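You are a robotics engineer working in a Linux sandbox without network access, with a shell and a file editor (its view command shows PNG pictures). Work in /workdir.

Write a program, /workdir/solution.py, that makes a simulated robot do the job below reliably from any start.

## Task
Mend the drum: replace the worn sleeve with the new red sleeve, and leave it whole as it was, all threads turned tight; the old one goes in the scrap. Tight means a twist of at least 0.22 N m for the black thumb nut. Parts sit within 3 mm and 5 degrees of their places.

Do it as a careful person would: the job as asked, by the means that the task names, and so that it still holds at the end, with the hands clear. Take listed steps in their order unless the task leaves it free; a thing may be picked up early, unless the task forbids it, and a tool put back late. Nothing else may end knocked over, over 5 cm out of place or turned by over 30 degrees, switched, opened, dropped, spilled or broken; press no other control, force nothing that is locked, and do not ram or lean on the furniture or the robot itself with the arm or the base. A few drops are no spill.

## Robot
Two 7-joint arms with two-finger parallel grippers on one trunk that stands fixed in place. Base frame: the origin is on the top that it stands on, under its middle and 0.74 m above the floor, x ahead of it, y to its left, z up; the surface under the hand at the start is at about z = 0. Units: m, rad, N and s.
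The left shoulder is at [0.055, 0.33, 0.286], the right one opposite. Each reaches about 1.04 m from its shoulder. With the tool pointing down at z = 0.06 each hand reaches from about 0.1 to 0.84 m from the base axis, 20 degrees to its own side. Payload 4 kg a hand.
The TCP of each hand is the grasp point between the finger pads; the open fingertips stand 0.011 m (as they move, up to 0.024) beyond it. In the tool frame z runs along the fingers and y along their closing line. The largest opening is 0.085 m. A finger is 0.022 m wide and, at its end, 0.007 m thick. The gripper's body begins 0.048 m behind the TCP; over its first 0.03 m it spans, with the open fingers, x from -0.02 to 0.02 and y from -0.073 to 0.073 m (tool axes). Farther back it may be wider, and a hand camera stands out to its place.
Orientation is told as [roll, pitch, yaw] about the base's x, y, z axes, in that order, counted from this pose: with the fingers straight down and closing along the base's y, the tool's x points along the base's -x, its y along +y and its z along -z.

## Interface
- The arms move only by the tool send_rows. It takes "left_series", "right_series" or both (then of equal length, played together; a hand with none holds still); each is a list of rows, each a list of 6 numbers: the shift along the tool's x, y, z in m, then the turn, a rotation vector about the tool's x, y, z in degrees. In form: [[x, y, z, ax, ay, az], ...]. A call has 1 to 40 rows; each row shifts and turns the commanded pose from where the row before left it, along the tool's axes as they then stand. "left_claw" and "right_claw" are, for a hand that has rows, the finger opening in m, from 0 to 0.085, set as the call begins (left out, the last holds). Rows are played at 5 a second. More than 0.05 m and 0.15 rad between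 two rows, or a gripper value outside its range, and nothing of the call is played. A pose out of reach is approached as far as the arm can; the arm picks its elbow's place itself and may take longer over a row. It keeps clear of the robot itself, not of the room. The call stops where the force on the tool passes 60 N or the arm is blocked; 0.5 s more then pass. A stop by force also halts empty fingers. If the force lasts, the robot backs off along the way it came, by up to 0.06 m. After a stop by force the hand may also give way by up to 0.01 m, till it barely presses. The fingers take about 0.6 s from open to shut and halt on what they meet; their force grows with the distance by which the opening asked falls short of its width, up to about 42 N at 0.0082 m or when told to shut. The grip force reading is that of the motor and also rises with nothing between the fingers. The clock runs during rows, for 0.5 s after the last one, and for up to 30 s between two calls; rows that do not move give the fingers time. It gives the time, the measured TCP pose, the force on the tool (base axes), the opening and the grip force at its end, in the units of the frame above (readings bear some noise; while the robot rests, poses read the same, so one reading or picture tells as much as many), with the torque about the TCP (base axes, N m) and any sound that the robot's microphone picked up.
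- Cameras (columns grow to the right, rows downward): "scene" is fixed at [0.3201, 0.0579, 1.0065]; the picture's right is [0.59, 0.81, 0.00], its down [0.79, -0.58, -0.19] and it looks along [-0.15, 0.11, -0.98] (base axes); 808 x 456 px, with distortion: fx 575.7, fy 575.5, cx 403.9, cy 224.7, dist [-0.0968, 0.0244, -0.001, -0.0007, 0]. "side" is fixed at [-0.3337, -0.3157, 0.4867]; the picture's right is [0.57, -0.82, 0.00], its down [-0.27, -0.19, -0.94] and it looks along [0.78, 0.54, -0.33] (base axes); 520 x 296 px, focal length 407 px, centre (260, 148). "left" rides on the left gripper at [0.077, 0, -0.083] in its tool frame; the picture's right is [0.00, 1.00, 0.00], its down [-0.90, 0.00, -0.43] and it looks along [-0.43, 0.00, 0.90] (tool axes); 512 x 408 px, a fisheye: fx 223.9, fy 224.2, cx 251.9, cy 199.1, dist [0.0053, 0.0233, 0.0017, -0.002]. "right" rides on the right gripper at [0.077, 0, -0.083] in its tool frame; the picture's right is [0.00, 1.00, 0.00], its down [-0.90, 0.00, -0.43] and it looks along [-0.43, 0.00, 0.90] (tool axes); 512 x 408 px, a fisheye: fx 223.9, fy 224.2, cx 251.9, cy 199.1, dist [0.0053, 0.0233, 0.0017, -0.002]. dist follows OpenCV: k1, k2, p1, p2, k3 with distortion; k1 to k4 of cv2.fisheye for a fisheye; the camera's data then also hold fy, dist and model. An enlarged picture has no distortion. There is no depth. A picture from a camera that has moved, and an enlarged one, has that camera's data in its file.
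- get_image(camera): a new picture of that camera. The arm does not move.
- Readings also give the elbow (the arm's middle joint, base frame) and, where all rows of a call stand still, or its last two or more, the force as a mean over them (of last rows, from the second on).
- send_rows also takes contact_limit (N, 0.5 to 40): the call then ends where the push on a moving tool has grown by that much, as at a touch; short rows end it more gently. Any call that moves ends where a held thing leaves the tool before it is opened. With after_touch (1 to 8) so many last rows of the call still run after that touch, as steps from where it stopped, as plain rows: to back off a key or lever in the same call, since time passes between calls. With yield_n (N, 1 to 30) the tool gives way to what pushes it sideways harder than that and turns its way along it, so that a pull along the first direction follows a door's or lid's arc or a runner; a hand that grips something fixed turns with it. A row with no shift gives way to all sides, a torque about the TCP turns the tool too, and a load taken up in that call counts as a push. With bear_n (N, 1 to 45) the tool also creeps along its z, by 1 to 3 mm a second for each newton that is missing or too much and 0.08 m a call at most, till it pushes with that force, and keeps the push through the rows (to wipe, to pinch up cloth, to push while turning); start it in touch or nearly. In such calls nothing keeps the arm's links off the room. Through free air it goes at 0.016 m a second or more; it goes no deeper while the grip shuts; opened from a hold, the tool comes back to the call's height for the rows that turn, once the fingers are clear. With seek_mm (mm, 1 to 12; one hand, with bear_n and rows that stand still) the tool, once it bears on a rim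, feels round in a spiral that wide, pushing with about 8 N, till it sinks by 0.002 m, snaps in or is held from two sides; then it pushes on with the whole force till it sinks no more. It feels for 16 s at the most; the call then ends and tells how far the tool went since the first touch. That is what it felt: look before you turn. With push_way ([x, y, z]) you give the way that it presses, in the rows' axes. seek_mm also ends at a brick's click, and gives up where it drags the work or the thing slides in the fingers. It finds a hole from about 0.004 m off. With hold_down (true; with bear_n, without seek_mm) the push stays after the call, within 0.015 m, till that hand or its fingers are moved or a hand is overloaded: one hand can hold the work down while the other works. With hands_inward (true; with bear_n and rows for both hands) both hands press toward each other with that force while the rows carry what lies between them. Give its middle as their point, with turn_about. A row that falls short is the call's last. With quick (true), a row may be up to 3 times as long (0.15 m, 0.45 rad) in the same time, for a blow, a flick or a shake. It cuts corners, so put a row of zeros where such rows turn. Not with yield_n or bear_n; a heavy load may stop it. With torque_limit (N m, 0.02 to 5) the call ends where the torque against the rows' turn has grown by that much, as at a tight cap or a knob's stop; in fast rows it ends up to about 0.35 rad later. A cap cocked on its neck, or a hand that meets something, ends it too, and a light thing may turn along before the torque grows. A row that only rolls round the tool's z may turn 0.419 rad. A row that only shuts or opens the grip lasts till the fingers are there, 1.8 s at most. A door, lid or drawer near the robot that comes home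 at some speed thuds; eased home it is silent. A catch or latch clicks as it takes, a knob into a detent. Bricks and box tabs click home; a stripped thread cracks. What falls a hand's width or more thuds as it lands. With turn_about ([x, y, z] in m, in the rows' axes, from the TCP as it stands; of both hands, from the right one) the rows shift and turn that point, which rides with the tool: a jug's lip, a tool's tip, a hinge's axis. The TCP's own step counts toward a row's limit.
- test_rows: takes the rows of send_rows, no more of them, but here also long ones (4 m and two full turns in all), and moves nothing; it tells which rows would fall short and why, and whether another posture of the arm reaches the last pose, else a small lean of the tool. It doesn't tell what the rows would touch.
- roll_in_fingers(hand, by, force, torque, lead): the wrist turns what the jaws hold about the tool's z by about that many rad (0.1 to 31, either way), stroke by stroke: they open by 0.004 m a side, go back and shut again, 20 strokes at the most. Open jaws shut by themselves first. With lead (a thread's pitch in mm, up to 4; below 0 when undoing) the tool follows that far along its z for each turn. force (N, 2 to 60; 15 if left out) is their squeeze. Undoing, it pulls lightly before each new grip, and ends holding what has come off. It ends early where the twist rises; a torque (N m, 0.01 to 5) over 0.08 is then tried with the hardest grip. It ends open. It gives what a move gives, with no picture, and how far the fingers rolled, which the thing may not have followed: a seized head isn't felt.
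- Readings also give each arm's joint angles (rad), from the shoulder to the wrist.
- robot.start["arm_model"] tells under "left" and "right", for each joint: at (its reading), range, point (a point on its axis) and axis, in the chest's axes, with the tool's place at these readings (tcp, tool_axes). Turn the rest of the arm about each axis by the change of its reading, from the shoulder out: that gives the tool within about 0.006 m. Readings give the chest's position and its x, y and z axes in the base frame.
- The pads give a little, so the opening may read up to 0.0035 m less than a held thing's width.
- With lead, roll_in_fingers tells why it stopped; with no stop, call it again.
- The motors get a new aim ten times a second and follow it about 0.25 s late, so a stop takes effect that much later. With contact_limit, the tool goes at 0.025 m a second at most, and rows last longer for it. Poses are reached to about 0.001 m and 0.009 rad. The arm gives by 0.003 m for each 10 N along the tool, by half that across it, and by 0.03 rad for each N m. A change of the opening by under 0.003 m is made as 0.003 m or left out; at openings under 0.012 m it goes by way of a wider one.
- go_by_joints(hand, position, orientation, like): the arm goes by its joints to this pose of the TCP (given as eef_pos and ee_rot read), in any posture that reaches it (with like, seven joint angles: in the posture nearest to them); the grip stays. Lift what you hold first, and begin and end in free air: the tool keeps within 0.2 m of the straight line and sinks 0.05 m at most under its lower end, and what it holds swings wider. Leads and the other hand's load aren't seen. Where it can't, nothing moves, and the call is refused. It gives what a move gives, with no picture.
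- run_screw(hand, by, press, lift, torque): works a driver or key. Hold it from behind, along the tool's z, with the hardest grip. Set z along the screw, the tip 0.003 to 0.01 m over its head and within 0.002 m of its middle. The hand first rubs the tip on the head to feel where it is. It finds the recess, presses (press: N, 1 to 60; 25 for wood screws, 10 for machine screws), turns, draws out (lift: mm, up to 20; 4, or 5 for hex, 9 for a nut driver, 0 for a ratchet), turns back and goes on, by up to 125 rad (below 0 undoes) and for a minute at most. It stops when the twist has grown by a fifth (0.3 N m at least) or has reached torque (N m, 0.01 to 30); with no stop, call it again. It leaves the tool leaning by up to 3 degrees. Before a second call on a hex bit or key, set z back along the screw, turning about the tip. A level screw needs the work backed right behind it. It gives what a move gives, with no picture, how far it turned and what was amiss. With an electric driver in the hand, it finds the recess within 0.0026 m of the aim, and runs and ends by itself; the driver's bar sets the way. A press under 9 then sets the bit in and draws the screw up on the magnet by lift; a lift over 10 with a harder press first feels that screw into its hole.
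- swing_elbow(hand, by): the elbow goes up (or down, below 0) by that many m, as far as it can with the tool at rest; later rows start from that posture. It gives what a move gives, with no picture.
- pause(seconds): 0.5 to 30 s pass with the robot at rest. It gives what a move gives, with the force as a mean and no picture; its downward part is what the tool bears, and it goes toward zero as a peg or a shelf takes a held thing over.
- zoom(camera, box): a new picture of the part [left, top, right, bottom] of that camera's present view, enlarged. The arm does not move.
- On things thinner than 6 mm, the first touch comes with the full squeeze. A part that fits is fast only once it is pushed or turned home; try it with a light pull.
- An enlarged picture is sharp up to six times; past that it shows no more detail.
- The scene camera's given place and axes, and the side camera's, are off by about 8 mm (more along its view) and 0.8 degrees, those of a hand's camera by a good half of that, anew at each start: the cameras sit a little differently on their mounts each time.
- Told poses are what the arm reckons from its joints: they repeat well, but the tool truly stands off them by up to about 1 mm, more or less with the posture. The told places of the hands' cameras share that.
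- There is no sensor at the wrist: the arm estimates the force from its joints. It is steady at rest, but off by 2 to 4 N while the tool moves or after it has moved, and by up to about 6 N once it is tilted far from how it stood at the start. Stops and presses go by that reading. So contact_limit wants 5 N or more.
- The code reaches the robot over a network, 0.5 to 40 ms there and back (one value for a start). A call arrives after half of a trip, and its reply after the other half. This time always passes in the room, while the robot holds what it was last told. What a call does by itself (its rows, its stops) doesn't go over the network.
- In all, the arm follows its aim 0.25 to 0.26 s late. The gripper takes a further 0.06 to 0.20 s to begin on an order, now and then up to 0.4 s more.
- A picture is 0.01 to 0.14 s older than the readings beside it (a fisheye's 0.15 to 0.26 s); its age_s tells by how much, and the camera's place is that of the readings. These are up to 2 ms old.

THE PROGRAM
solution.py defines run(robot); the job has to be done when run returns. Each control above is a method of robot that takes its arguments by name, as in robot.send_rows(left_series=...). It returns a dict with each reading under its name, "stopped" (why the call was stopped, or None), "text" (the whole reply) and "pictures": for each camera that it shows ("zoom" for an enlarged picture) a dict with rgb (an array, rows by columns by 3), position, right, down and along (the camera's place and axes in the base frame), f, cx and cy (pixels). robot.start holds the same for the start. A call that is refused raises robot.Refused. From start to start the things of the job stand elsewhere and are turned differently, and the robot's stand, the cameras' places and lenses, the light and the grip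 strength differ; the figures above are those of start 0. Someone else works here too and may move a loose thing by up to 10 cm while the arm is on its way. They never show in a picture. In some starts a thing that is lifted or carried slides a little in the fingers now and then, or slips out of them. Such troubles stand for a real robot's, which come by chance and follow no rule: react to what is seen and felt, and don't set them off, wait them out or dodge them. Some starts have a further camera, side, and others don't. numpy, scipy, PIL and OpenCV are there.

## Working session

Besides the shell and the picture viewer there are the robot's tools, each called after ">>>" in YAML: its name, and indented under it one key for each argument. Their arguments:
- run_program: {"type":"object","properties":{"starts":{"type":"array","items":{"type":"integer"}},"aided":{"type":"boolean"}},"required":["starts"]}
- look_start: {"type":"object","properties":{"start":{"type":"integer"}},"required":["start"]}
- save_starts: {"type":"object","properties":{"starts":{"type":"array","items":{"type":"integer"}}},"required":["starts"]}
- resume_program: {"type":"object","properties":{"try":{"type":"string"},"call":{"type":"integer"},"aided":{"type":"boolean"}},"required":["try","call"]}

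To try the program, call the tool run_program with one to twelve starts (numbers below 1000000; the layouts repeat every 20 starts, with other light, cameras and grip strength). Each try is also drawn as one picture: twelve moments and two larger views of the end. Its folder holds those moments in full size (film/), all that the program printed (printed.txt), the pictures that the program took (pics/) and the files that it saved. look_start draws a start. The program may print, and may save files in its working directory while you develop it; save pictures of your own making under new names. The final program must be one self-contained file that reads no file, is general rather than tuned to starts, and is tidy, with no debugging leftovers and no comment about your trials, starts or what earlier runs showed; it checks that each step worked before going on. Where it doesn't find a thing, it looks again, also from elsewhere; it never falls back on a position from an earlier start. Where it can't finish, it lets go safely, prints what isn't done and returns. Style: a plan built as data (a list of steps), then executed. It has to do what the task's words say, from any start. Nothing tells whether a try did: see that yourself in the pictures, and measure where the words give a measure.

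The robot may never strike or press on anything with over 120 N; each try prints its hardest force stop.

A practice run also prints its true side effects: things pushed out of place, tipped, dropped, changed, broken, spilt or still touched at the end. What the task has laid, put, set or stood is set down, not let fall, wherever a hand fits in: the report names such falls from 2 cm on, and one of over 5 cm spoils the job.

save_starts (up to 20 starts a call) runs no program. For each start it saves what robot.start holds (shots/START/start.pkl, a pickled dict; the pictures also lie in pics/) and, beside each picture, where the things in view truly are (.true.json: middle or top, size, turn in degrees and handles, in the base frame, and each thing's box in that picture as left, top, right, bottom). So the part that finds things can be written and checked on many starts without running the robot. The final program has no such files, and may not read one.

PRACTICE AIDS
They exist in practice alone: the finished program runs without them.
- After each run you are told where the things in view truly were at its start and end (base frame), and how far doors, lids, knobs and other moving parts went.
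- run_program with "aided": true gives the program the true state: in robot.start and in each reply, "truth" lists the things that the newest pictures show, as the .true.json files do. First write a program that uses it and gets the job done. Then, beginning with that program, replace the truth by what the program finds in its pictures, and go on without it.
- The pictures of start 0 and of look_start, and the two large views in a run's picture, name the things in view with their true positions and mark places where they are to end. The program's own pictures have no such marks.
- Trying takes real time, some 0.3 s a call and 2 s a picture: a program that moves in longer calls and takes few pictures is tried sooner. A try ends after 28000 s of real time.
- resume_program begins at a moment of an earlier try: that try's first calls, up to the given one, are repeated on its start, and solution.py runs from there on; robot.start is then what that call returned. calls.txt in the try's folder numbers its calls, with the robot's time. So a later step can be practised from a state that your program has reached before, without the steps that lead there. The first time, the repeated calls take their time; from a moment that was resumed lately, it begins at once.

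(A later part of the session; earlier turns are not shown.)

```bash
cd /workdir; cat > dev/lg.sh <<'E'
#!/bin/bash
# lg.sh run [grep-pattern-start] [lines]
awk -v p="$2" 'f||$0~p{f=1;print}' /workdir/runs/$1/log.txt | head -${3:-40} | sed 's/   */ /g; s/\[ /[/g' | cut -c1-${4:-200}
E
chmod +x dev/lg.sh; dev/lg.sh 015_start11 "== undo" 60 250 | grep -v " send " ; echo; dev/lg.sh 015_start13 "== undo" 80 250 | grep roll; echo; dev/lg.sh 015_start1 "== put the washer" 24; echo; grep -E "still_there|landing|grip|TROUBLE|roll |examine|test_rows" runs/015_start5/log.txt | cut -c1-200 | head -50
```

```text
 67.6 == undo the nut
 71.9 glance nut pic 23 q 0.76 world [200.6 -45.2 124.9] tilt 0.1 true [202. -46. 125.] 0
 140.2 #54 roll 0 pos [201. -45.5 142.5] F [0.6 -0.9 0.5] Tz 0.01 w 50.5 g 0 el 0.55 by=-21 lead=-1.25 force=40 fingers rolled: -12.392 strokes: 5
 145.7 glance nut pic 24 q 0.76 world [200.5 -45.4 127.9] tilt 0.3 true [202. -46. 128.] 0
 158.7 #60 roll 0 pos [201.6 -46.5 144.6] F [1.3 0.1 1.3] Tz 0.06 w 33.4 g 34 el 0.55 by=-21 lead=-1.25 force=40 the arm was blocked (forearm on something outside); the commanded pose is now the measured one fingers rolled: -2.356 strokes: 2
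 164.4 glance nut pic 25 q 0.76 world [200.5 -45.6 128.4] tilt 0.3 true [202. -46. 129.] 0
 176.7 #66 roll 0 pos [201.2 -47.1 144.9] F [0.5 -2.3 3.1] Tz 0.01 w 32.7 g 34 el 0.58 by=-21 lead=-1.25 force=40 the arm was blocked; the commanded pose is now the measured one fingers rolled: -1.972 strokes: 2
 181.4 glance nut pic 26 q 0.77 world [200.5 -45.4 128.6] tilt 0.1 true [202. -46. 129.] 0
 194.2 #72 roll 0 pos [201.6 -46.5 144.5] F [2.9 -0.8 1.2] Tz 0.04 w 33.4 g 34 el 0.55 by=-21 lead=-1.25 force=40 the arm was blocked (forearm on something outside); the commanded pose is now the measured one fingers rolled: -2.356 strokes: 2
 199.5 glance nut pic 27 q 0.77 world [200.7 -45.3 128.8] tilt 0.2 true [202. -46. 130.] 0
 212.1 #78 roll 0 pos [201.8 -47.2 145. ] F [-0.7 -0.7 1.8] Tz 0.05 w 33.4 g 34 el 0.56 by=-21 lead=-1.25 force=40 the arm was blocked (forearm on something outside); the commanded pose is now the measured one fingers rolled: -2.356 strokes: 2
 212.1 !! TROUBLE Trouble the nut does not come off its thread
 217.4 glance nut pic 28 q 0.77 world [200.6 -45.4 130.1] tilt 0.2 true [202. -46. 130.] 0
 229.8 #84 roll 0 pos [201.2 -47.3 146.1] F [1.5 -0.1 1.5] Tz 0.18 w 32.7 g 34 el 0.58 by=-21 lead=-1.25 force=40 the arm was blocked (upper arm on something outside); the commanded pose is now the measured one fingers rolled: -2.356 strokes: 2
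 230.7 glance nut pic 29 q 0.83 world [200.6 -45.2 130.1] tilt 0.2 true [202. -46. 131.] 0
 231.9 !! TROUBLE Trouble stopped in row 3 (right hand): the arm was blocked (upper arm on something outside); the commanded pose is now the measured one
 236.7 glance nut pic 30 q 0.77 world [200.5 -45.4 130. ] tilt 0.2 true [202. -46. 131.] 0
 249.3 #93 roll 0 pos [201.7 -46.6 146.3] F [0. -2.2 1.3] Tz 0.15 w 33.4 g 34 el 0.55 by=-21 lead=-1.25 force=40 the arm was blocked; the commanded pose is now the measured one fingers rolled: -2.356 strokes: 2
 254.8 glance nut pic 31 q 0.77 world [200.5 -45.4 130.8] tilt 0.2 true [202. -46. 131.] 0
 267.2 #99 roll 0 pos [201.5 -47.7 147.1] F [2.3 -2.8 1.6] Tz 0.05 w 32.7 g 34 el 0.58 by=-21 lead=-1.25 force=40 the arm was blocked (upper arm on something outside); the commanded pose is now the measured one fingers rolled: -2.356 strokes: 2
 272.2 glance nut pic 32 q 0.77 world [200.4 -45.5 131.2] tilt 0.2 true [202. -46. 132.] 0

 138.8 #54 roll 0 pos [201.5 -45.7 144.7] F [-1.2 0.2 1.4] Tz 0.07 w 50.3 g 0 el 0.56 by=-21 lead=-1.25 force=40 fingers rolled: -12.392 strokes: 5
 156.9 #60 roll 0 pos [201.7 -45.8 145. ] F [-1.2 -0.2 1.3] Tz 0.08 w 33.7 g 29 el 0.55 by=-21 lead=-1.25 force=40 the arm was blocked; the commanded pose is now the measured one fingers rolled: -2.356 strokes: 2
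 175.2 #66 roll 0 pos [201.8 -46.1 145.5] F [-0.7 -1.2 -0.2] Tz 0.12 w 33.3 g 28 el 0.55 by=-21 lead=-1.25 force=40 the arm was blocked (forearm on something outside); the commanded pose is now the measured one fingers rolled: -2.356 strokes: 2
 193.0 #72 roll 0 pos [201.9 -46.4 145.2] F [-0.9 -0.7 0.5] Tz 0.08 w 34.0 g 29 el 0.55 by=-21 lead=-1.25 force=40 the arm was blocked (forearm on something outside); the commanded pose is now the measured one fingers rolled: -2.339 strokes: 2
 210.8 #78 roll 0 pos [201.8 -47.2 146.9] F [-1.4 -1. -1.5] Tz 0.02 w 33.7 g 29 el 0.56 by=-21 lead=-1.25 force=40 the arm was blocked (upper arm on something outside); the commanded pose is now the measured one fingers rolled: -2.356 strokes: 2
 228.5 #84 roll 0 pos [202.2 -46.5 147. ] F [-0.9 -1. -0.2] Tz 0.05 w 32.9 g 29 el 0.56 by=-21 lead=-1.25 force=40 the arm was blocked (forearm on something outside); the commanded pose is now the measured one fingers rolled: -2.356 strokes: 2
 246.4 #90 roll 0 pos [201.5 -45.7 148.2] F [0.4 -1.3 -0.3] Tz 0.03 w 33.7 g 29 el 0.55 by=-21 lead=-1.25 force=40 the arm was blocked (forearm on something outside); the commanded pose is now the measured one fingers rolled: -2.356 strokes: 2
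 265.2 #96 roll 0 pos [201.7 -46.3 148.5] F [-0.4 -0.7 0.5] Tz 0.04 w 33.7 g 28 el 0.56 by=-21 lead=-1.25 force=40 the arm was blocked (forearm on something outside); the commanded pose is now the measured one fingers rolled: -2.356 strokes: 2
 282.5 #102 roll 0 pos [201.7 -46.1 148.7] F [1. -1.4 0.6] Tz 0.04 w 32.9 g 28 el 0.57 by=-21 lead=-1.25 force=40 the arm was blocked; the commanded pose is now the measured one fingers rolled: -2.356 strokes: 2
 299.5 #108 roll 0 pos [201.7 -47.1 149.2] F [-0.1 -1.5 0.6] Tz 0.12 w 32.9 g 29 el 0.59 by=-21 lead=-1.25 force=40 the arm was blocked (upper arm on something outside); the commanded pose is now the measured one fingers rolled: -1.972 strokes: 2
 316.6 #114 roll 0 pos [201.9 -45.8 154.6] F [-1.7 -1.4 -1. ] Tz 0.03 w 33.7 g 28 el 0.56 by=-21 lead=-1.25 force=40 the arm was blocked (forearm on something outside); the commanded pose is now the measured one fingers rolled: -2.356 strokes: 2
 334.0 #120 roll 0 pos [201.2 -46.3 149.9] F [2.5 -1.3 1.2] Tz 0.07 w 34.0 g 29 el 0.57 by=-21 lead=-1.25 force=40 the arm was blocked; the commanded pose is now the measured one fingers rolled: -2.356 strokes: 2

 444.6 == put the washer back
 446.5 #159 send 6 pos [324.6 109.4 189.9] F [-0.6 -0.4 1. ] Tz -0.12 w 67.7 g 0 el 0.64 
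 446.5 grip washer cost 0.00 yaw -2.09 lean 0
 449.9 #161 send 13 pos [204.6 50.1 190.1] F [-0.5 -0.3 0.3] Tz -0.01 w 67.7 g 0 el 0.68 
 455.8 #162 send 27 pos [204.9 50. 70. ] F [-0.8 0.6 2. ] Tz 0.02 w 67.7 g 0 el 0.63 limit=10 _claw=0.0669 
 455.8 glance washer pic 56 q 0.79 world [204.9 50.6 6.9] tilt 0.0 true [206. 51. 7.] 0
 457.7 #164 send 6 pos [204.3 50.6 54.1] F [-0.4 -0.6 2.6] Tz 0.1 w 67.7 g 0 el 0.63 limit=7 
 460.1 #165 send 9 pos [205. 49.9 23.9] F [0. -0.1 1.8] Tz 0.01 w 67.7 g 0 el 0.61 limit=7 
 461.2 #166 send 3 pos [204.7 50.9 23.9] F [-0.3 -0.6 1.2] Tz 0.01 w 67.7 g 0 el 0.61 
 463.2 #167 send 5 pos [204.7 50.9 24. ] F [-0.2 -0.8 1.3] Tz 0.04 w 42.8 g 31 el 0.61 _claw=0.035 
 463.2 gauge washer pic 57 q 0.83 hold [-0.4 -0.6 17. ] tilt -0.4 world [203.9 50.7 7. ] foot -0.0 true [205. 51. 7.] 0
 465.1 #169 send 16 pos [205.5 50.9 100.6] F [-0.6 -0.2 1.2] Tz -0.07 w 34.0 g 0 el 0.65 stopped in row 7 (right hand): the held thing left the tool; the commanded pose is now the measured one
 465.1 !! TROUBLE Slipped stopped in row 7 (right hand): the held thing left the tool; the commanded pose is now the measured one
 466.9 #170 send 5 pos [205.3 50.8 100.7] F [-0.6 -0.2 1.2] Tz -0.02 w 67.1 g 0 el 0.65 _claw=0.0669 
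 469.0 #171 send 8 pos [205.8 50.7 190.5] F [-0.1 0.1 0.5] Tz -0.19 w 67.1 g 0 el 0.68 
 473.4 #172 send 19 pos [279.2 -170.1 339.7] F [-0.4 0.2 0.2] Tz 0.0 w 67.1 g 0 el 0.70 
 475.7 #174 send 9 pos [210.2 20.8 340. ] F [0.2 -1.4 0.7] Tz -0.03 w 67.1 g 0 el 0.70 
 477.9 #176 send 8 pos [210.5 189.6 339.6] F [-0.4 -0.9 1.3] Tz -0.04 w 67.1 g 0 el 0.63 
 481.3 #178 send 14 pos [250.5 190.1 340.1] F [-0.7 0.1 0.5] Tz -0.08 w 67.1 g 0 el 0.63 
 483.5 #180 send 8 pos [349.9 49.5 339.9] F [-1.1 -0.7 1.3] Tz 0.07 w 67.1 g 0 el 0.67 
 485.9 #182 send 9 pos [219.8 -79.4 339.4] F [-0.2 -0.6 1.1] Tz -0.05 w 67.1 g 0 el 0.71 
 485.9 !! TROUBLE Missing the scrap tray is not to be seen
 489.0 #184 send 12 pos [230.7 -240.4 340.7] F [-1.7 0.9 1.3] Tz -0.18 w 67.1 g 0 el 0.69 
 491.4 #186 send 9 pos [159.3 -50.3 339.6] F [-0.5 -0.7 0.9] Tz -0.09 w 67.1 g 0 el 0.71 

  67.2  examine red sleeve pic 22 q 0.84 world [323.7 -39.3  37.1] tilt 0.1 true [324. -38.  38.] 0 [325. -40.   0.]
 155.6    #54 roll 0 pos [375.3 158.9 144.1] F [-0.9  0.9 -0.6] Tz 0.15 w 50.4 g 0 el 0.55 by=-21 lead=-1.25 force=40  fingers rolled: -14.661 strokes: 6
 243.1    #60 roll 0 pos [375.7 159.5 146.9] F [-1.2  0.8  0.8] Tz -0.08 w 50.4 g 0 el 0.54 by=-21 lead=-1.25 force=40  fingers rolled: -14.661 strokes: 6
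 311.2    #66 roll 0 pos [376.1 159.1 152.8] F [ 0.  -0.1 -1.7] Tz 0.04 w 33.6 g 33 el 0.54 by=-21 lead=-1.25 force=40 it has come off its thread and is still held fingers rolled: -11.519 strokes: 5
 317.4  still_there on the bench True
 317.4  landing cost 0.04 yaw -0.26 lean 0 [245. 160.   0.]
 335.2  grip washer cost 0.00 yaw -2.09 lean 0
 354.9  still_there on the bench True
 354.9  landing cost 0.01 yaw -1.83 lean -0 [280.  65.   0.]
 373.5  grip worn sleeve cost 0.38 yaw -2.36 lean 25
 420.2  still_there in the tray False
 448.1  still_there in the tray False
 476.0  still_there in the tray False
 476.0 !! TROUBLE Trouble the place in the tray keeps changing
 503.8  still_there in the tray False
 533.1  still_there in the tray False
 539.2  still_there in the tray True
 539.2  landing cost 0.76 yaw -2.09 lean 16 [385. 335.   0.]
 556.6  grip red sleeve cost 0.26 yaw -0.00 lean -12
 582.0  landing cost 0.10 yaw -0.26 lean -12 [375.2 158.6   0. ]
 607.0  grip washer cost 0.00 yaw -1.83 lean 0
 630.7  landing cost 0.00 yaw -1.83 lean 0 [375.2 158.6   0. ]
 648.3  grip nut cost 0.00 yaw -2.36 lean 0
 670.2  landing cost 0.01 yaw -2.09 lean -0 [375.2 158.6   0. ]
 754.9    #297 roll 0 pos [375.5 159.3 146.3] F [0.  1.3 0. ] Tz 0.03 w 48.8 g 0 el 0.57 by=21 lead=1.25 force=20 orque=0.3  fingers rolled: 16.93 strokes: 6
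 832.4    #303 roll 0 pos [375.4 159.7 144.2] F [0.3 1.2 0.2] Tz -0.13 w 50.4 g 0 el 0.57 by=21 lead=1.25 force=20 orque=0.3  fingers rolled: 16.93 strokes: 6
 864.3    #309 roll 0 pos [375.5 159.5 141.7] F [ 0.8  1.  -1.1] Tz -0.01 w 50.4 g 0 el 0.58 by=21 lead=1.25 force=20 orque=0.3 the twist at the wrist rose to the torque asked for fingers rolled: 3.73
 919.0 !! TROUBLE Missing the scrap tray is not to be seen
 934.6 !! TROUBLE Missing the scrap tray is not to be seen
 951.0 !! TROUBLE Missing the scrap tray is not to be seen
 966.5 !! TROUBLE Missing the scrap tray is not to be seen
 983.0 !! TROUBLE Missing the scrap tray is not to be seen
1000.5 !! TROUBLE Missing the scrap tray is not to be seen
```

View /workdir/runs/015_start11/film.png

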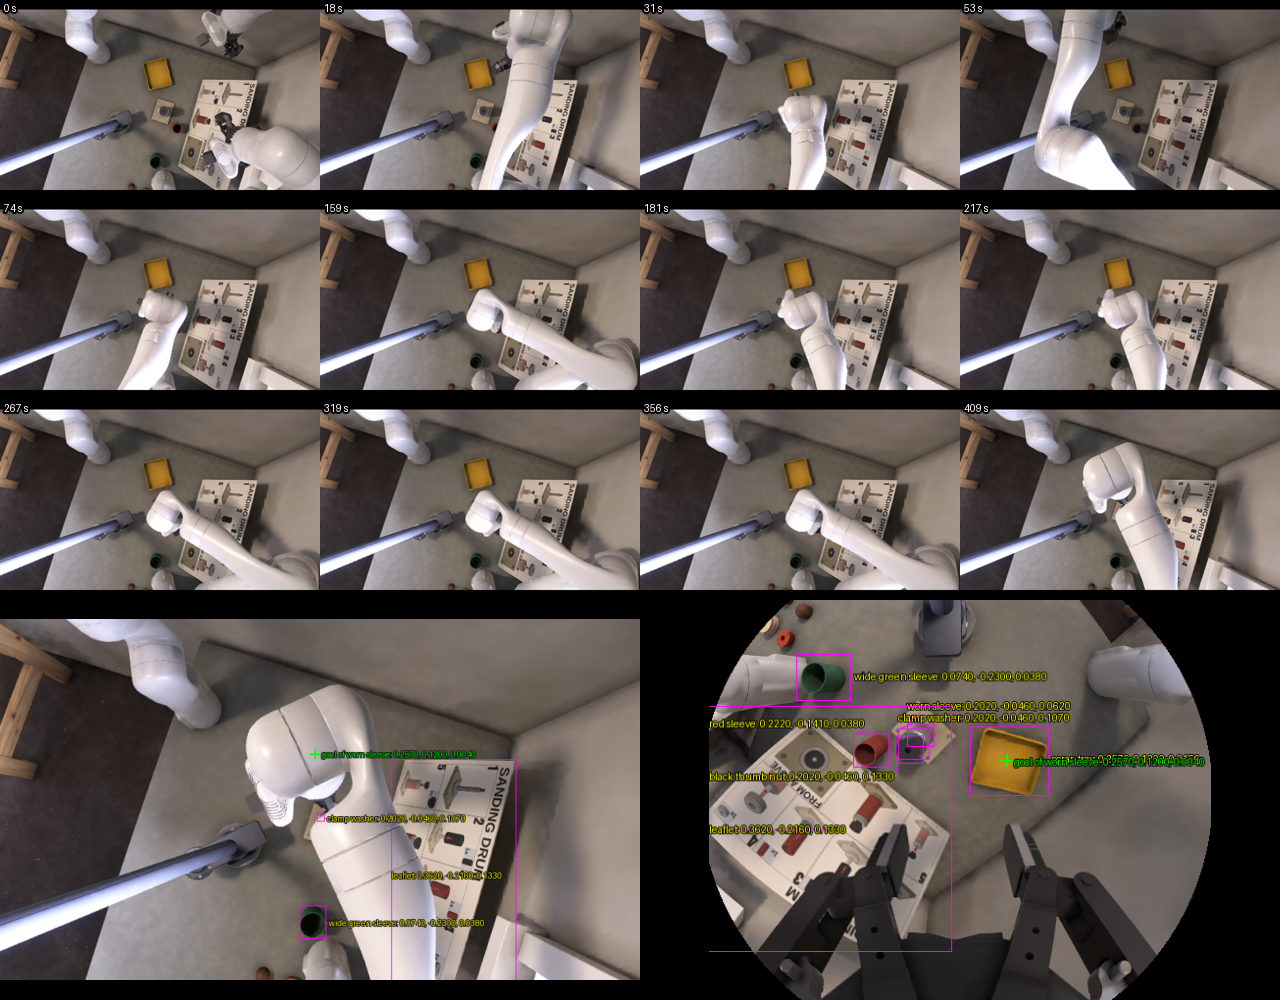

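```bash
cd /workdir; ls; ls src dev runs; wc -l src/*.py; cat src/10_head.py src/20_shapes.py src/30_view.py
```

```text
dev
mk.sh
pics
runs
shots
solution.py
src
start0
dev:
base.py
c1.py
debug.py
e1.py
e2.py
e3.py
e4.py
e5.py
e6.py
e7.py
ed.py
fk.py
lg.sh
lib.py
mont.py
mounts.pkl
ortho.py
plot_ramp.py
t_cal.py
t_survey.py

runs:
002_start1
003_start1
004_start1
005_start1
006_start1
007_start0
007_start13
008_start11
008_start13
008_start15
008_start17
008_start19
008_start2
008_start5
008_start8
009_start17
009_start5
010_start22
010_start23
010_start25
010_start28
010_start31
010_start33
010_start35
010_start37
010_start39
010_start40
010_start47
010_start54
011_start2
012_start2
013_start2
014_start2
015_start1
015_start11
015_start13
015_start5

src:
10_head.py
20_shapes.py
30_view.py
40_fit.py
50_bench.py
60_hand.py
70_grips.py
80_job.py
90_plan.py
   66 src/10_head.py
  105 src/20_shapes.py
  107 src/30_view.py
  112 src/40_fit.py
  144 src/50_bench.py
  143 src/60_hand.py
  110 src/70_grips.py
  537 src/80_job.py
   43 src/90_plan.py
 1367 total
"""Change the sleeve of a sanding drum with the right arm and its hand camera."""
from dataclasses import dataclass

import cv2
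import numpy as np
from scipy import ndimage, optimize
from scipy.spatial.transform import Rotation

MM = 0.001
X, Y, Z = np.eye(3)
TOOL_DOWN = np.diag([-1.0, 1.0, -1.0])


class Trouble(Exception):
    """A step did not work out; it may be tried again."""


class Slipped(Trouble):
    """The held part has left the fingers."""


class Missing(Trouble):
    """A search has found nothing."""

    def __init__(self, thing):
        super().__init__(f"{thing} is not to be seen")


def unit(v):
    return v / np.linalg.norm(v)


def turn(vector):
    return Rotation.from_rotvec(vector).as_matrix()


def angle_between(a, b):
    return float(np.arctan2(np.linalg.norm(np.cross(a, b)), a @ b))


def swing(a, b):
    """The shortest rotation vector that takes direction a to direction b."""
    normal = np.cross(a, b)
    return normal / (np.linalg.norm(normal) + 1e-12) * angle_between(a, b)


def at_height(point, z):
    return np.array([point[0], point[1], z])


def flat_distance(a, b):
    return float(np.hypot(a[0] - b[0], a[1] - b[1]))


def heading(angle):
    return np.array([np.cos(angle), np.sin(angle), 0.0])


def offsets(*spans):
    """All sums of steps along the given (direction, reach, step) spans."""
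    result = np.zeros((1, 3))
    for direction, reach, step in spans:
        count = int(round(reach / step))
        line = np.outer(np.arange(-count, count + 1) * step, direction)
        result = (result[:, None] + line).reshape(-1, 3)
    return result


# ---------------------------------------------------------------- the parts

@dataclass(frozen=True)
class Pose:
    """Where a round part is: its middle, and the way from its foot to its top."""
    middle: np.ndarray
    axis: np.ndarray

    @property
    def tilt(self):
        return angle_between(self.axis, Z)


class Shape:
    """A round part, as a stack of tubes (bore radius, radius, foot, top; in mm)."""

    def __init__(self, tubes, rims):
        self.length = max(tube[3] for tube in tubes) * MM
        self.radius = max(tube[1] for tube in tubes) * MM
        self.reach = np.hypot(self.radius, self.length / 2)
        self.tubes = np.array(tubes) * MM - [0, 0, self.length / 2, self.length / 2]
        self.rims = [(r * MM, z * MM - self.length / 2, weight) for r, z, weight in rims]

    def standing(self, place, foot=0.0):
        return Pose(at_height(place, foot + self.length / 2), Z)

    def foot(self, pose):
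        """The height of the part's lowest point."""
        return pose.middle[2] - self.depth(pose.axis)

    def depth(self, axis):
        """How far the part reaches below its middle."""
        side = np.sqrt(max(0.0, 1 - axis[2] ** 2))
        return max(r * side - z * axis[2] for _, r, *ends in self.tubes for z in ends)

    def skin(self, pose, margin=0.0):
        """Points all over the cylinder that holds the part."""
        frame = turn(swing(Z, pose.axis))
        return np.array([(self.radius + margin) * heading(angle) + z * (self.length / 2 + margin) * Z
                         for angle in np.arange(16) * np.pi / 8
                         for z in (-1, -0.5, 0, 0.5, 1)]) @ frame.T + pose.middle

    def outline(self, pose, eye, spacing):
        """Points, tangents and weights of the edges that can be seen from eye."""
        u = unit(np.cross(pose.axis, eye - pose.middle) + 1e-9 * X)
        frame = np.array([u, np.cross(pose.axis, u), pose.axis])
        eye = frame @ (eye - pose.middle)
        pieces = []
        for r, z, weight in self.rims:
            count = max(12, int(2 * np.pi * r / spacing))
            a = np.linspace(0, 2 * np.pi, count, endpoint=False)
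            pieces.append(np.c_[r * np.cos(a), r * np.sin(a), 0 * a + z,
                                -np.sin(a), np.cos(a), 0 * a, 0 * a + weight * 2 * np.pi * r / count])
        for _, r, foot, top in self.tubes:
            if abs(eye[1]) > 1.05 * r and top - foot > 4 * MM:
                count = max(3, int((top - foot) / spacing))
                z = foot + (np.arange(count) + 0.5) * (top - foot) / count
                y = r * r / eye[1]
                for x in np.sqrt(r * r - y * y) * np.array([-1, 1]):
                    pieces.append(np.c_[np.tile([x, y], (count, 1)), z,
                                        np.tile([0, 0, 1, (top - foot) / count], (count, 1))])
        edges = np.vstack(pieces)
        edges = edges[~self.hides(edges[:, :3], eye)]
        return edges[:, :3] @ frame + pose.middle, edges[:, 3:6] @ frame, edges[:, 6]

    def hides(self, points, eye, skin=0.3 * MM):
        """Which points (in the part's own axes) the part itself hides from eye."""
        ray = eye - points
        ray[np.abs(ray[:, 2]) < 1e-9, 2] = 1e-9
        nearest = -np.sum(points[:, :2] * ray[:, :2], 1) / (np.sum(ray[:, :2] ** 2, 1) + 1e-12)
        hidden = np.zeros(len(points), bool)
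        for bore, r, foot, top in self.tubes:
            ends = (np.array([[foot + 0.1 * skin], [top - 0.1 * skin]]) - points[:, 2]) / ray[:, 2]
            enter, leave = np.clip(np.sort(ends, 0), 0, 1)
            radii = [np.linalg.norm(points[:, :2] + t[:, None] * ray[:, :2], axis=1)
                     for t in (enter, leave, np.clip(nearest, enter, leave))]
            hidden |= (leave > enter) & (radii[2] < r - skin) & (np.maximum(*radii[:2]) > bore + skin)
        return hidden


NUT = Shape([(4.25, 10, 0, 9), (4.25, 16.8, 9, 23)],
            [(4.25, 23, 4), (16.65, 23, 1), (16.6, 9, 1), (10, 0, 1), (4.25, 0, 3)])
WASHER = Shape([(6.7, 21.45, 0, 11.3), (6.7, 18.5, 11.3, 14)],
               [(6.7, 14, 2), (18.5, 14, 1), (21.45, 11.3, 1), (21.4, 0, 1), (6.7, 0, 1)])
SLEEVE = Shape([(19.3, 21.45, 0, 75)],
               [(19.3, 75, 1.5), (21.45, 75, 1), (19.3, 0, 1.5), (21.3, 0, 1)])
DRUM = Shape([(0, 21.4, 0, 114), (0, 10, 114, 123), (0, 16.8, 123, 137)],
             [(21.4, 24, 1), (21.4, 100, 1), (21.4, 113, 1), (16.6, 123, 1), (16.6, 137, 2), (4, 137, 2)])

SLEEVE_SEAT, WASHER_SEAT, NUT_SEAT = 24 * MM, 100 * MM, 114 * MM
THREAD_START, STUD_TOP, THREAD_PITCH = 121.5 * MM, 130 * MM, 1.25


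@dataclass(eq=False)
class Part:
    """A part of the drum; its pose is None while its whereabouts are unknown."""
    name: str
    shape: Shape
    seat: float     # the height at which its foot comes to rest when it is slid on
    entry: float    # the height from which down it fits closely
    bite: float     # from its middle along its axis to where the pads take it
    claw: float     # the opening asked for to hold it
    pose: Pose = None


# ---------------------------------------------------------------- pictures

def fingertip(opening):
    """How far the fingertips stand beyond the TCP at this opening."""
    return float(np.interp(opening, [0, 0.02, 0.035, 0.045, 0.06, 0.075, 0.085],
                           [0.024, 0.024, 0.0232, 0.0222, 0.0195, 0.015, 0.011]))


def gripper_blocks(opening):
    """Corners of the convex pieces of the gripper, in tool axes."""
    half, tip = opening / 2, fingertip(opening)
    blocks = [[(0.022, y, z) for y in (-0.04, 0.04) for z in (-0.047, -0.075)] + [(0.04, 0, -0.09)]]
    for side in (-1, 1):
        pad = [(0.0115, half + y, z) for y in (-0.0003, 0.009) for z in (tip + 0.001, tip - 0.039)]
        link = [(0.02, half + 0.009, tip - 0.04), (0.02, half + 0.03, tip - 0.036), (0.02, 0.009, -0.058),
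                (0.02, 0.07, -0.07), (0.009, half + 0.012, tip - 0.005)]
        blocks += [[(x, side * y, z) for x, y, z in block] for block in (pad, link)]
    return [np.array(block + [(-x, y, z) for x, y, z in block]) for block in blocks]


class Camera:
    """The geometry of a picture; mount is the camera's error of place and turn."""

    def __init__(self, data, mount):
        self.data = data
        self.remount(mount)

    def remount(self, mount):
        told = np.array([self.data[key] for key in ("right", "down", "along")], float).T
        self.axes = told @ turn(mount[3:])
        self.eye = self.data["position"] + told @ mount[:3]

    def project(self, points):
        local = (points - self.eye) @ self.axes
        if self.data.get("model") == "fisheye":
            r = np.hypot(local[..., 0], local[..., 1]) + 1e-12
            theta = np.arctan2(r, local[..., 2])
            scale = theta * np.polyval([*self.data["dist"][3::-1], 1], theta ** 2) / r
        else:
            scale = 1 / np.maximum(local[..., 2], 1e-3)
        focus = [self.data["f"], self.data.get("fy", self.data["f"])]
        return local[..., :2] * scale[..., None] * focus + [self.data["cx"], self.data["cy"]]

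    def pixels_per_metre(self, point):
        step = unit(np.cross(point - self.eye, self.axes[:, 1])) * MM
        return float(np.linalg.norm(self.project(point + step) - self.project(point)) / MM)


def sample(image, pixels):
    """Values of an image at any array of pixel places; zero outside it."""
    flat = pixels.reshape(-1, 2).astype(np.float32) - 0.5
    padded = np.pad(flat, ((0, -len(flat) % 256), (0, 0))).reshape(-1, 256, 2)
    values = cv2.remap(image, padded, None, cv2.INTER_LINEAR)
    return values.reshape((-1,) + image.shape[2:])[:len(flat)].reshape(pixels.shape[:-1] + image.shape[2:])


class View(Camera):
    """A picture of the hand camera, with the gripper masked out."""

    def __init__(self, picture, mount, tcp, tool, opening):
        super().__init__(picture, mount)
        self.tcp, self.tool = tcp, tool
        self.light = np.log(np.asarray(picture["rgb"], np.float32) + 10)
        self.tensors = {}
        free = np.zeros(self.light.shape[:2], np.uint8)
        free[2:-2, 2:-2] = 1
        if picture.get("model") == "fisheye":
            rows, columns = np.indices(free.shape)
            free[np.hypot(columns - picture["cx"], rows - picture["cy"]) > 1.1 * picture["f"]] = 0
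        self.free = free.astype(np.float32)
        for block in gripper_blocks(opening):
            self.cover(block @ tool.T + tcp)

    def cover(self, points):
        """Mask out the convex body with these corners."""
        corners = np.clip(self.project(points), -20000, 20000)
        cv2.fillConvexPoly(self.free, cv2.convexHull(np.round(corners).astype(np.int32)), 0)

    def sees(self, points):
        return sample(self.free, self.project(points)) > 0.99

    def colours(self, points):
        return sample(self.light, self.project(points))

    def edge(self, pixels, normals, blur):
        """How well the picture's edges at these pixels agree with the normals."""
        blur = round(1.4 ** round(np.log(max(blur, 0.7)) / np.log(1.4)), 2)
        if blur not in self.tensors:
            smooth = cv2.GaussianBlur(self.light, (0, 0), blur)
            gain = np.hypot(blur, 1.0) / 8
            gx, gy = cv2.Sobel(smooth, -1, 1, 0) * gain, cv2.Sobel(smooth, -1, 0, 1) * gain
            self.tensors[blur] = np.dstack([(gx * gx).mean(2), (gx * gy).mean(2), (gy * gy).mean(2)]) \
                * self.free[..., None]
        xx, xy, yy = np.moveaxis(sample(self.tensors[blur], pixels), -1, 0)
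        nx, ny = normals[..., 0], normals[..., 1]
        across = np.maximum(xx * nx * nx + 2 * xy * nx * ny + yy * ny * ny, 0)
        return np.maximum(np.sqrt(across) - 0.8 * np.sqrt(np.maximum(xx + yy - across, 0)), 0)

    def outline(self, shape, pose, spacing):
        """The part's edges in this picture: points, normals in the picture, weights."""
        points, tangents, weights = shape.outline(pose, self.eye, spacing)
        along = self.project(points + 1e-4 * tangents) - self.project(points)
        length = np.linalg.norm(along, axis=1) + 1e-9
        weights = weights * np.minimum(1, length / 1e-4 / self.pixels_per_metre(pose.middle))
        return points, np.c_[-along[:, 1], along[:, 0]] / length[:, None], weights
```

```bash
cd /workdir; cat src/40_fit.py src/50_bench.py
```

```text
# ---------------------------------------------------------------- fitting parts to pictures

FAINT_EDGE = 0.025


@dataclass
class Fit:
    pose: Pose
    quality: float
    evidence: float


def slack(shift, tilt, axes=np.eye(3)):
    """The stiffness that holds a fit near its guess: leeway in m and in rad, along the given axes."""
    stiffness = np.zeros((6, 6))
    stiffness[:3, :3] = axes @ np.diag(1 / np.square(shift)) @ axes.T
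    stiffness[3:, 3:] = axes @ np.diag(1 / np.square(tilt)) @ axes.T
    return stiffness


RESTING = slack([0.02, 0.02, 0.0003], [0.003, 0.003, 0.3])
LOOSE = slack([0.02, 0.02, 0.005], [0.2, 0.2, 0.3])


def rate(shape, views, pose):
    """The share of the part's outline that the pictures show, and how much outline that is."""
    found = total = 0.0
    for view in views:
        points, normals, weights = view.outline(shape, pose, 1.5 * MM)
        weights = weights * view.sees(points)
        scale = view.pixels_per_metre(pose.middle)
        steps = np.linspace(-1, 1, 3)[:, None, None] * max(0.5, 0.25 * MM * scale)
        strength = view.edge(view.project(points) + steps * normals, normals, 0.2 * MM * scale).max(0)
        found += weights @ (strength / (strength + FAINT_EDGE))
        total += weights.sum()
    return Fit(pose, found / (total + 1e-9), (found - 0.25 * total) / len(views))


def align(shape, views, guess, stiffness, reach=2.5 * MM):
    """Pull the part's outline onto the nearest edges of the pictures."""
    pose, moved = guess, np.zeros(6)
    for window in np.r_[np.geomspace(reach, 0.7 * MM, 6), [0.6 * MM] * 3]:
        rows, gaps, trust = [], [], []
        for view in views:
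            points, normals, weights = view.outline(shape, pose, 1.0 * MM)
            scale, pixels = view.pixels_per_metre(pose.middle), view.project(points)
            steps = np.linspace(-1, 1, 25) * max(window * scale, 1.5)
            strength = view.edge(pixels + steps[:, None, None] * normals, normals, 0.2 * window * scale)
            peaks = (strength[1:-1] >= strength[:-2]) & (strength[1:-1] > strength[2:])
            merit = peaks * (strength / (strength + 2 * FAINT_EDGE))[1:-1]
            best = np.argmax(merit * np.exp(-(steps[1:-1, None] / steps[-1]) ** 2), 0)
            index = np.arange(len(points))
            before, peak, after = (strength[best + k, index] for k in range(3))
            between = np.clip(0.5 * (after - before) / (2 * peak - before - after + 1e-9), -0.5, 0.5)
            gaps.append((steps[best + 1] + between * (steps[1] - steps[0])) / scale)
            slope = np.stack([np.sum((view.project(points + 1e-4 * d) - pixels) * normals, 1)
                              for d in (X, Y, Z)], 1) / (1e-4 * scale)
            rows.append(np.c_[slope, np.cross(points - pose.middle, slope)])
            trust.append(weights * merit[best, index] * view.sees(points) / (10 * MM) / (0.15 * MM) ** 2)
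        rows, gaps, trust = np.vstack(rows), np.concatenate(gaps), np.concatenate(trust)
        step = np.zeros(6)
        for _ in range(4):
            weights = trust / (1 + ((gaps - rows @ step) / (0.5 * window)) ** 2)
            step = np.linalg.solve((rows.T * weights) @ rows + stiffness,
                                   rows.T @ (weights * gaps) - stiffness @ moved)
        moved += step
        pose = Pose(pose.middle + step[:3], turn(step[3:]) @ pose.axis)
    return rate(shape, views, pose)


def sweep(shape, views, guess, shifts, grain):
    """How well the outline matches at each of many shifts of the guess."""
    scores = np.zeros(len(shifts))
    for view in views:
        points, normals, weights = view.outline(shape, guess, 3.5 * MM)
        pixels = view.project(points + shifts[:, None])
        strength = view.edge(pixels, normals, 0.45 * grain * view.pixels_per_metre(guess.middle))
        scores += (strength / (strength + 2 * FAINT_EDGE) - 0.25 * sample(view.free, pixels)) @ weights
    return scores


def search(shape, views, guesses, shifts, grain, stiffness, keep=5):
    """The fits that grow from the most promising shifts of the guesses, the best first."""
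    seeds = []
    for guess in guesses:
        scores = sweep(shape, views, guess, shifts, grain)
        for _ in range(3):
            best = int(np.argmax(scores))
            seeds.append((scores[best], Pose(guess.middle + shifts[best], guess.axis)))
            scores[np.linalg.norm(shifts - shifts[best], axis=1) < 2.5 * grain] = -np.inf
    seeds.sort(key=lambda seed: -seed[0])
    fits = [align(shape, views, pose, stiffness, 1.2 * grain) for _, pose in seeds[:keep]]
    return sorted(fits, key=lambda fit: -fit.evidence)


def calibrate(views, tops, mount):
    """The camera's mount error and the nut's top, from where each picture showed that top."""
    pixels = [view.project(top) for view, top in zip(views, tops)]
    cameras = [Camera(view.data, mount) for view in views]
    start = np.mean(tops, 0)

    def errors(state):
        parts = [state[:3] / (6 * MM), state[3:6] / 0.01, [(state[8] - NUT_SEAT - NUT.length) / (1 * MM)]]
        for camera, pixel in zip(cameras, pixels):
            camera.remount(state[:6])
            parts.append((camera.project(state[6:]) - pixel) / camera.pixels_per_metre(start) / (0.15 * MM))
        return np.concatenate(parts)

    result = optimize.least_squares(errors, np.r_[mount, start], x_scale=MM, loss="soft_l1", f_scale=2)
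    return result.x[:6], result.x[6:], float(np.abs(result.fun[7:]).max() * 0.15 * MM)


# ---------------------------------------------------------------- the bench as a whole

CELL = 5 * MM
GRID = np.stack(np.meshgrid(np.arange(-0.15, 0.65, CELL), np.arange(-0.45, 0.55, CELL), 0.0,
                            indexing="ij"), -1)[:, :, 0]
LEVELS = np.arange(0, 0.32, 2 * CELL)
MAST = (GRID[..., 0] < 0.065) & (np.abs(GRID[..., 1]) < 0.04)
TRAY_SIZE, TRAY_RIM, TRAY_FLOOR = np.array([0.13, 0.11]), 30 * MM, 4 * MM


def around(place):
    """The distance of every cell from a place."""
    return np.hypot(GRID[..., 0] - place[0], GRID[..., 1] - place[1])


def cell_of(points):
    index = np.round((np.asarray(points)[..., :2] - GRID[0, 0, :2]) / CELL).astype(int)
    return tuple(np.moveaxis(np.clip(index, 0, np.array(GRID.shape[:2]) - 1), -1, 0))


def vote(views, masks, height):
    """For each cell, how many pictures show their mask at that height, and how many show the place."""
    ayes = voters = 0.0
    for view, mask in zip(views, masks):
        pixels = view.project(GRID + height * Z)
        ayes = ayes + sample(mask * view.free, pixels)
        voters = voters + sample(view.free, pixels)
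    return ayes, voters


def peaks(score, floor, count, apart=0.03):
    """The places of the highest separate peaks of a map."""
    score, places = score.copy(), []
    while len(places) < count and score.max() > floor:
        places.append(GRID[np.unravel_index(np.argmax(score), score.shape)])
        score[around(places[-1]) < apart] = -np.inf
    return places


def tints(colours):
    """How far red exceeds green, and green exceeds blue."""
    return colours[..., 0] - colours[..., 1], colours[..., 1] - colours[..., 2]


def is_red(colours):
    warm, sallow = tints(colours)
    return (warm > 0.4) & (sallow < 0.6 * warm)


def is_yellow(colours):
    warm, sallow = tints(colours)
    return (sallow > 0.55) & (sallow > warm) & (warm > 0.1)


def plain_patches(view):
    """A numbering of the picture's patches that have no edges in them."""
    smooth = cv2.GaussianBlur(view.light, (0, 0), 1.2)
    slope = np.sqrt((cv2.Sobel(smooth, -1, 1, 0) ** 2 + cv2.Sobel(smooth, -1, 0, 1) ** 2).mean(2)) / 8
    plain = ndimage.binary_opening((slope < 0.025) & (view.free > 0), iterations=2)
    return ndimage.label(plain)[0]


class Survey:
    """What wide pictures from several places tell of the bench."""

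    def __init__(self, views):
        self.views = views
        patches = [plain_patches(view) for view in views]
        ayes, voters = vote(views, [patch > 0 for patch in patches], 0.0)
        regions = ndimage.label((ayes > voters - 0.5) & (voters > 1.5))[0]
        near = (regions > 0) & (around([0.15, 0.05]) < 0.25)
        if not near.any():
            raise Trouble("the bench top is not to be seen")
        cells = GRID[regions == np.bincount(regions[near]).argmax()]
        self.tops = []
        for view, patch in zip(views, patches):
            hits = sample(patch.astype(np.float32), view.project(cells[view.sees(cells)]))
            hits = np.bincount(hits[hits == np.round(hits)].astype(int), minlength=1)
            self.tops.append(np.isin(patch, 1 + np.flatnonzero(hits[1:] > 20)))
        ayes, voters = vote(views, self.tops, 0.0)
        self.bare = (ayes > 0.7 * voters) & (voters > 1.5)
        self.walls = (regions > 0) & (np.bincount(regions.ravel())[regions] * CELL ** 2 > 0.02) & ~self.bare
        self.neutral = np.median(np.vstack([view.light[top] for view, top in zip(views, self.tops)]), 0)

    def heights(self):
        """An upper bound on how high things stand on each cell."""
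        tops = [ndimage.binary_dilation(top, iterations=2) for top in self.tops]
        heights, solid = np.zeros(GRID.shape[:2]), np.ones(GRID.shape[:2], bool)
        for level in LEVELS:
            solid &= vote(self.views, tops, level)[0] < 0.5
            heights[solid] = level + 2 * CELL
        heights[self.walls] = LEVELS[-1]
        return np.maximum(ndimage.grey_opening(heights, size=2), 0.1 * MAST)

    def red_places(self):
        reds = [is_red(view.light - self.neutral) for view in self.views]
        shares = [ayes / (voters + 0.5) for ayes, voters in (vote(self.views, reds, z) for z in (0.02, 0.04, 0.06))]
        return peaks(ndimage.gaussian_filter(shares[0] + 0.5 * sum(shares[1:]), 2), 0.5, 4)

    def changed_places(self, earlier):
        """Where something low has turned up since an earlier survey."""
        ayes, voters = vote(self.views, [~top for top in self.tops], 0.012)
        score = 0.6 * earlier.bare * (ayes / (voters + 0.5)) ** 2
        if all(np.allclose(new.eye, old.eye, atol=4 * MM) for new, old in zip(self.views, earlier.views)):
            changes = [cv2.GaussianBlur(new.light - old.light, (0, 0), 1.5)
                       for new, old in zip(self.views, earlier.views)]
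            changes = [np.linalg.norm(change - cv2.GaussianBlur(change, (0, 0), 25), axis=2) for change in changes]
            ayes, voters = vote(self.views, [np.minimum(change / 0.2, 1) for change in changes], 0.012)
            score += ayes / (voters + 0.5)
        return peaks(ndimage.gaussian_filter(score, 2), 0.2, 8, 0.04)

    def drum_places(self):
        cells = GRID[(around([0.25, 0.05]) < 0.3)]
        score = np.zeros(GRID.shape[:2])
        score[cell_of(cells)] = sweep(DRUM, self.views, DRUM.standing(0 * Z), cells, CELL)
        darks = [(view.light - self.neutral).mean(2) < -0.15 for view in self.views]
        ayes, voters = vote(self.views, darks, NUT_SEAT + 0.015)
        return peaks(score * ndimage.uniform_filter(ayes / (voters + 0.5), 3), 0, 4)


@dataclass
class Tray:
    middle: np.ndarray
    yaw: float

    def beyond(self, points):
        """How far points lie outside the tray's walls; below zero inside them."""
        local = np.abs((points - self.middle) @ turn(self.yaw * Z))
        return np.max(local[..., :2] - TRAY_SIZE / 2, -1)


def find_tray(views, neutral):
    """The yellow tray, or None where the pictures show too little of it."""
    ayes, voters = vote(views, [is_yellow(view.light - neutral) for view in views], 0.8 * TRAY_RIM)
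    evidence = ((2 * ayes - voters) / np.maximum(voters, 1)).astype(np.float32)
    best, tray = 0.45, None
    for yaw in np.arange(0, np.pi, 0.1):
        inside = np.clip(0.5 - Tray(GRID[18, 18], yaw).beyond(GRID[:37, :37]) / CELL, 0, 1)
        score = cv2.filter2D(evidence, -1, inside / inside.sum(), borderType=cv2.BORDER_CONSTANT)
        if score.max() > best:
            best, tray = score.max(), Tray(peaks(score, 0, 1)[0], yaw)
    return tray
```

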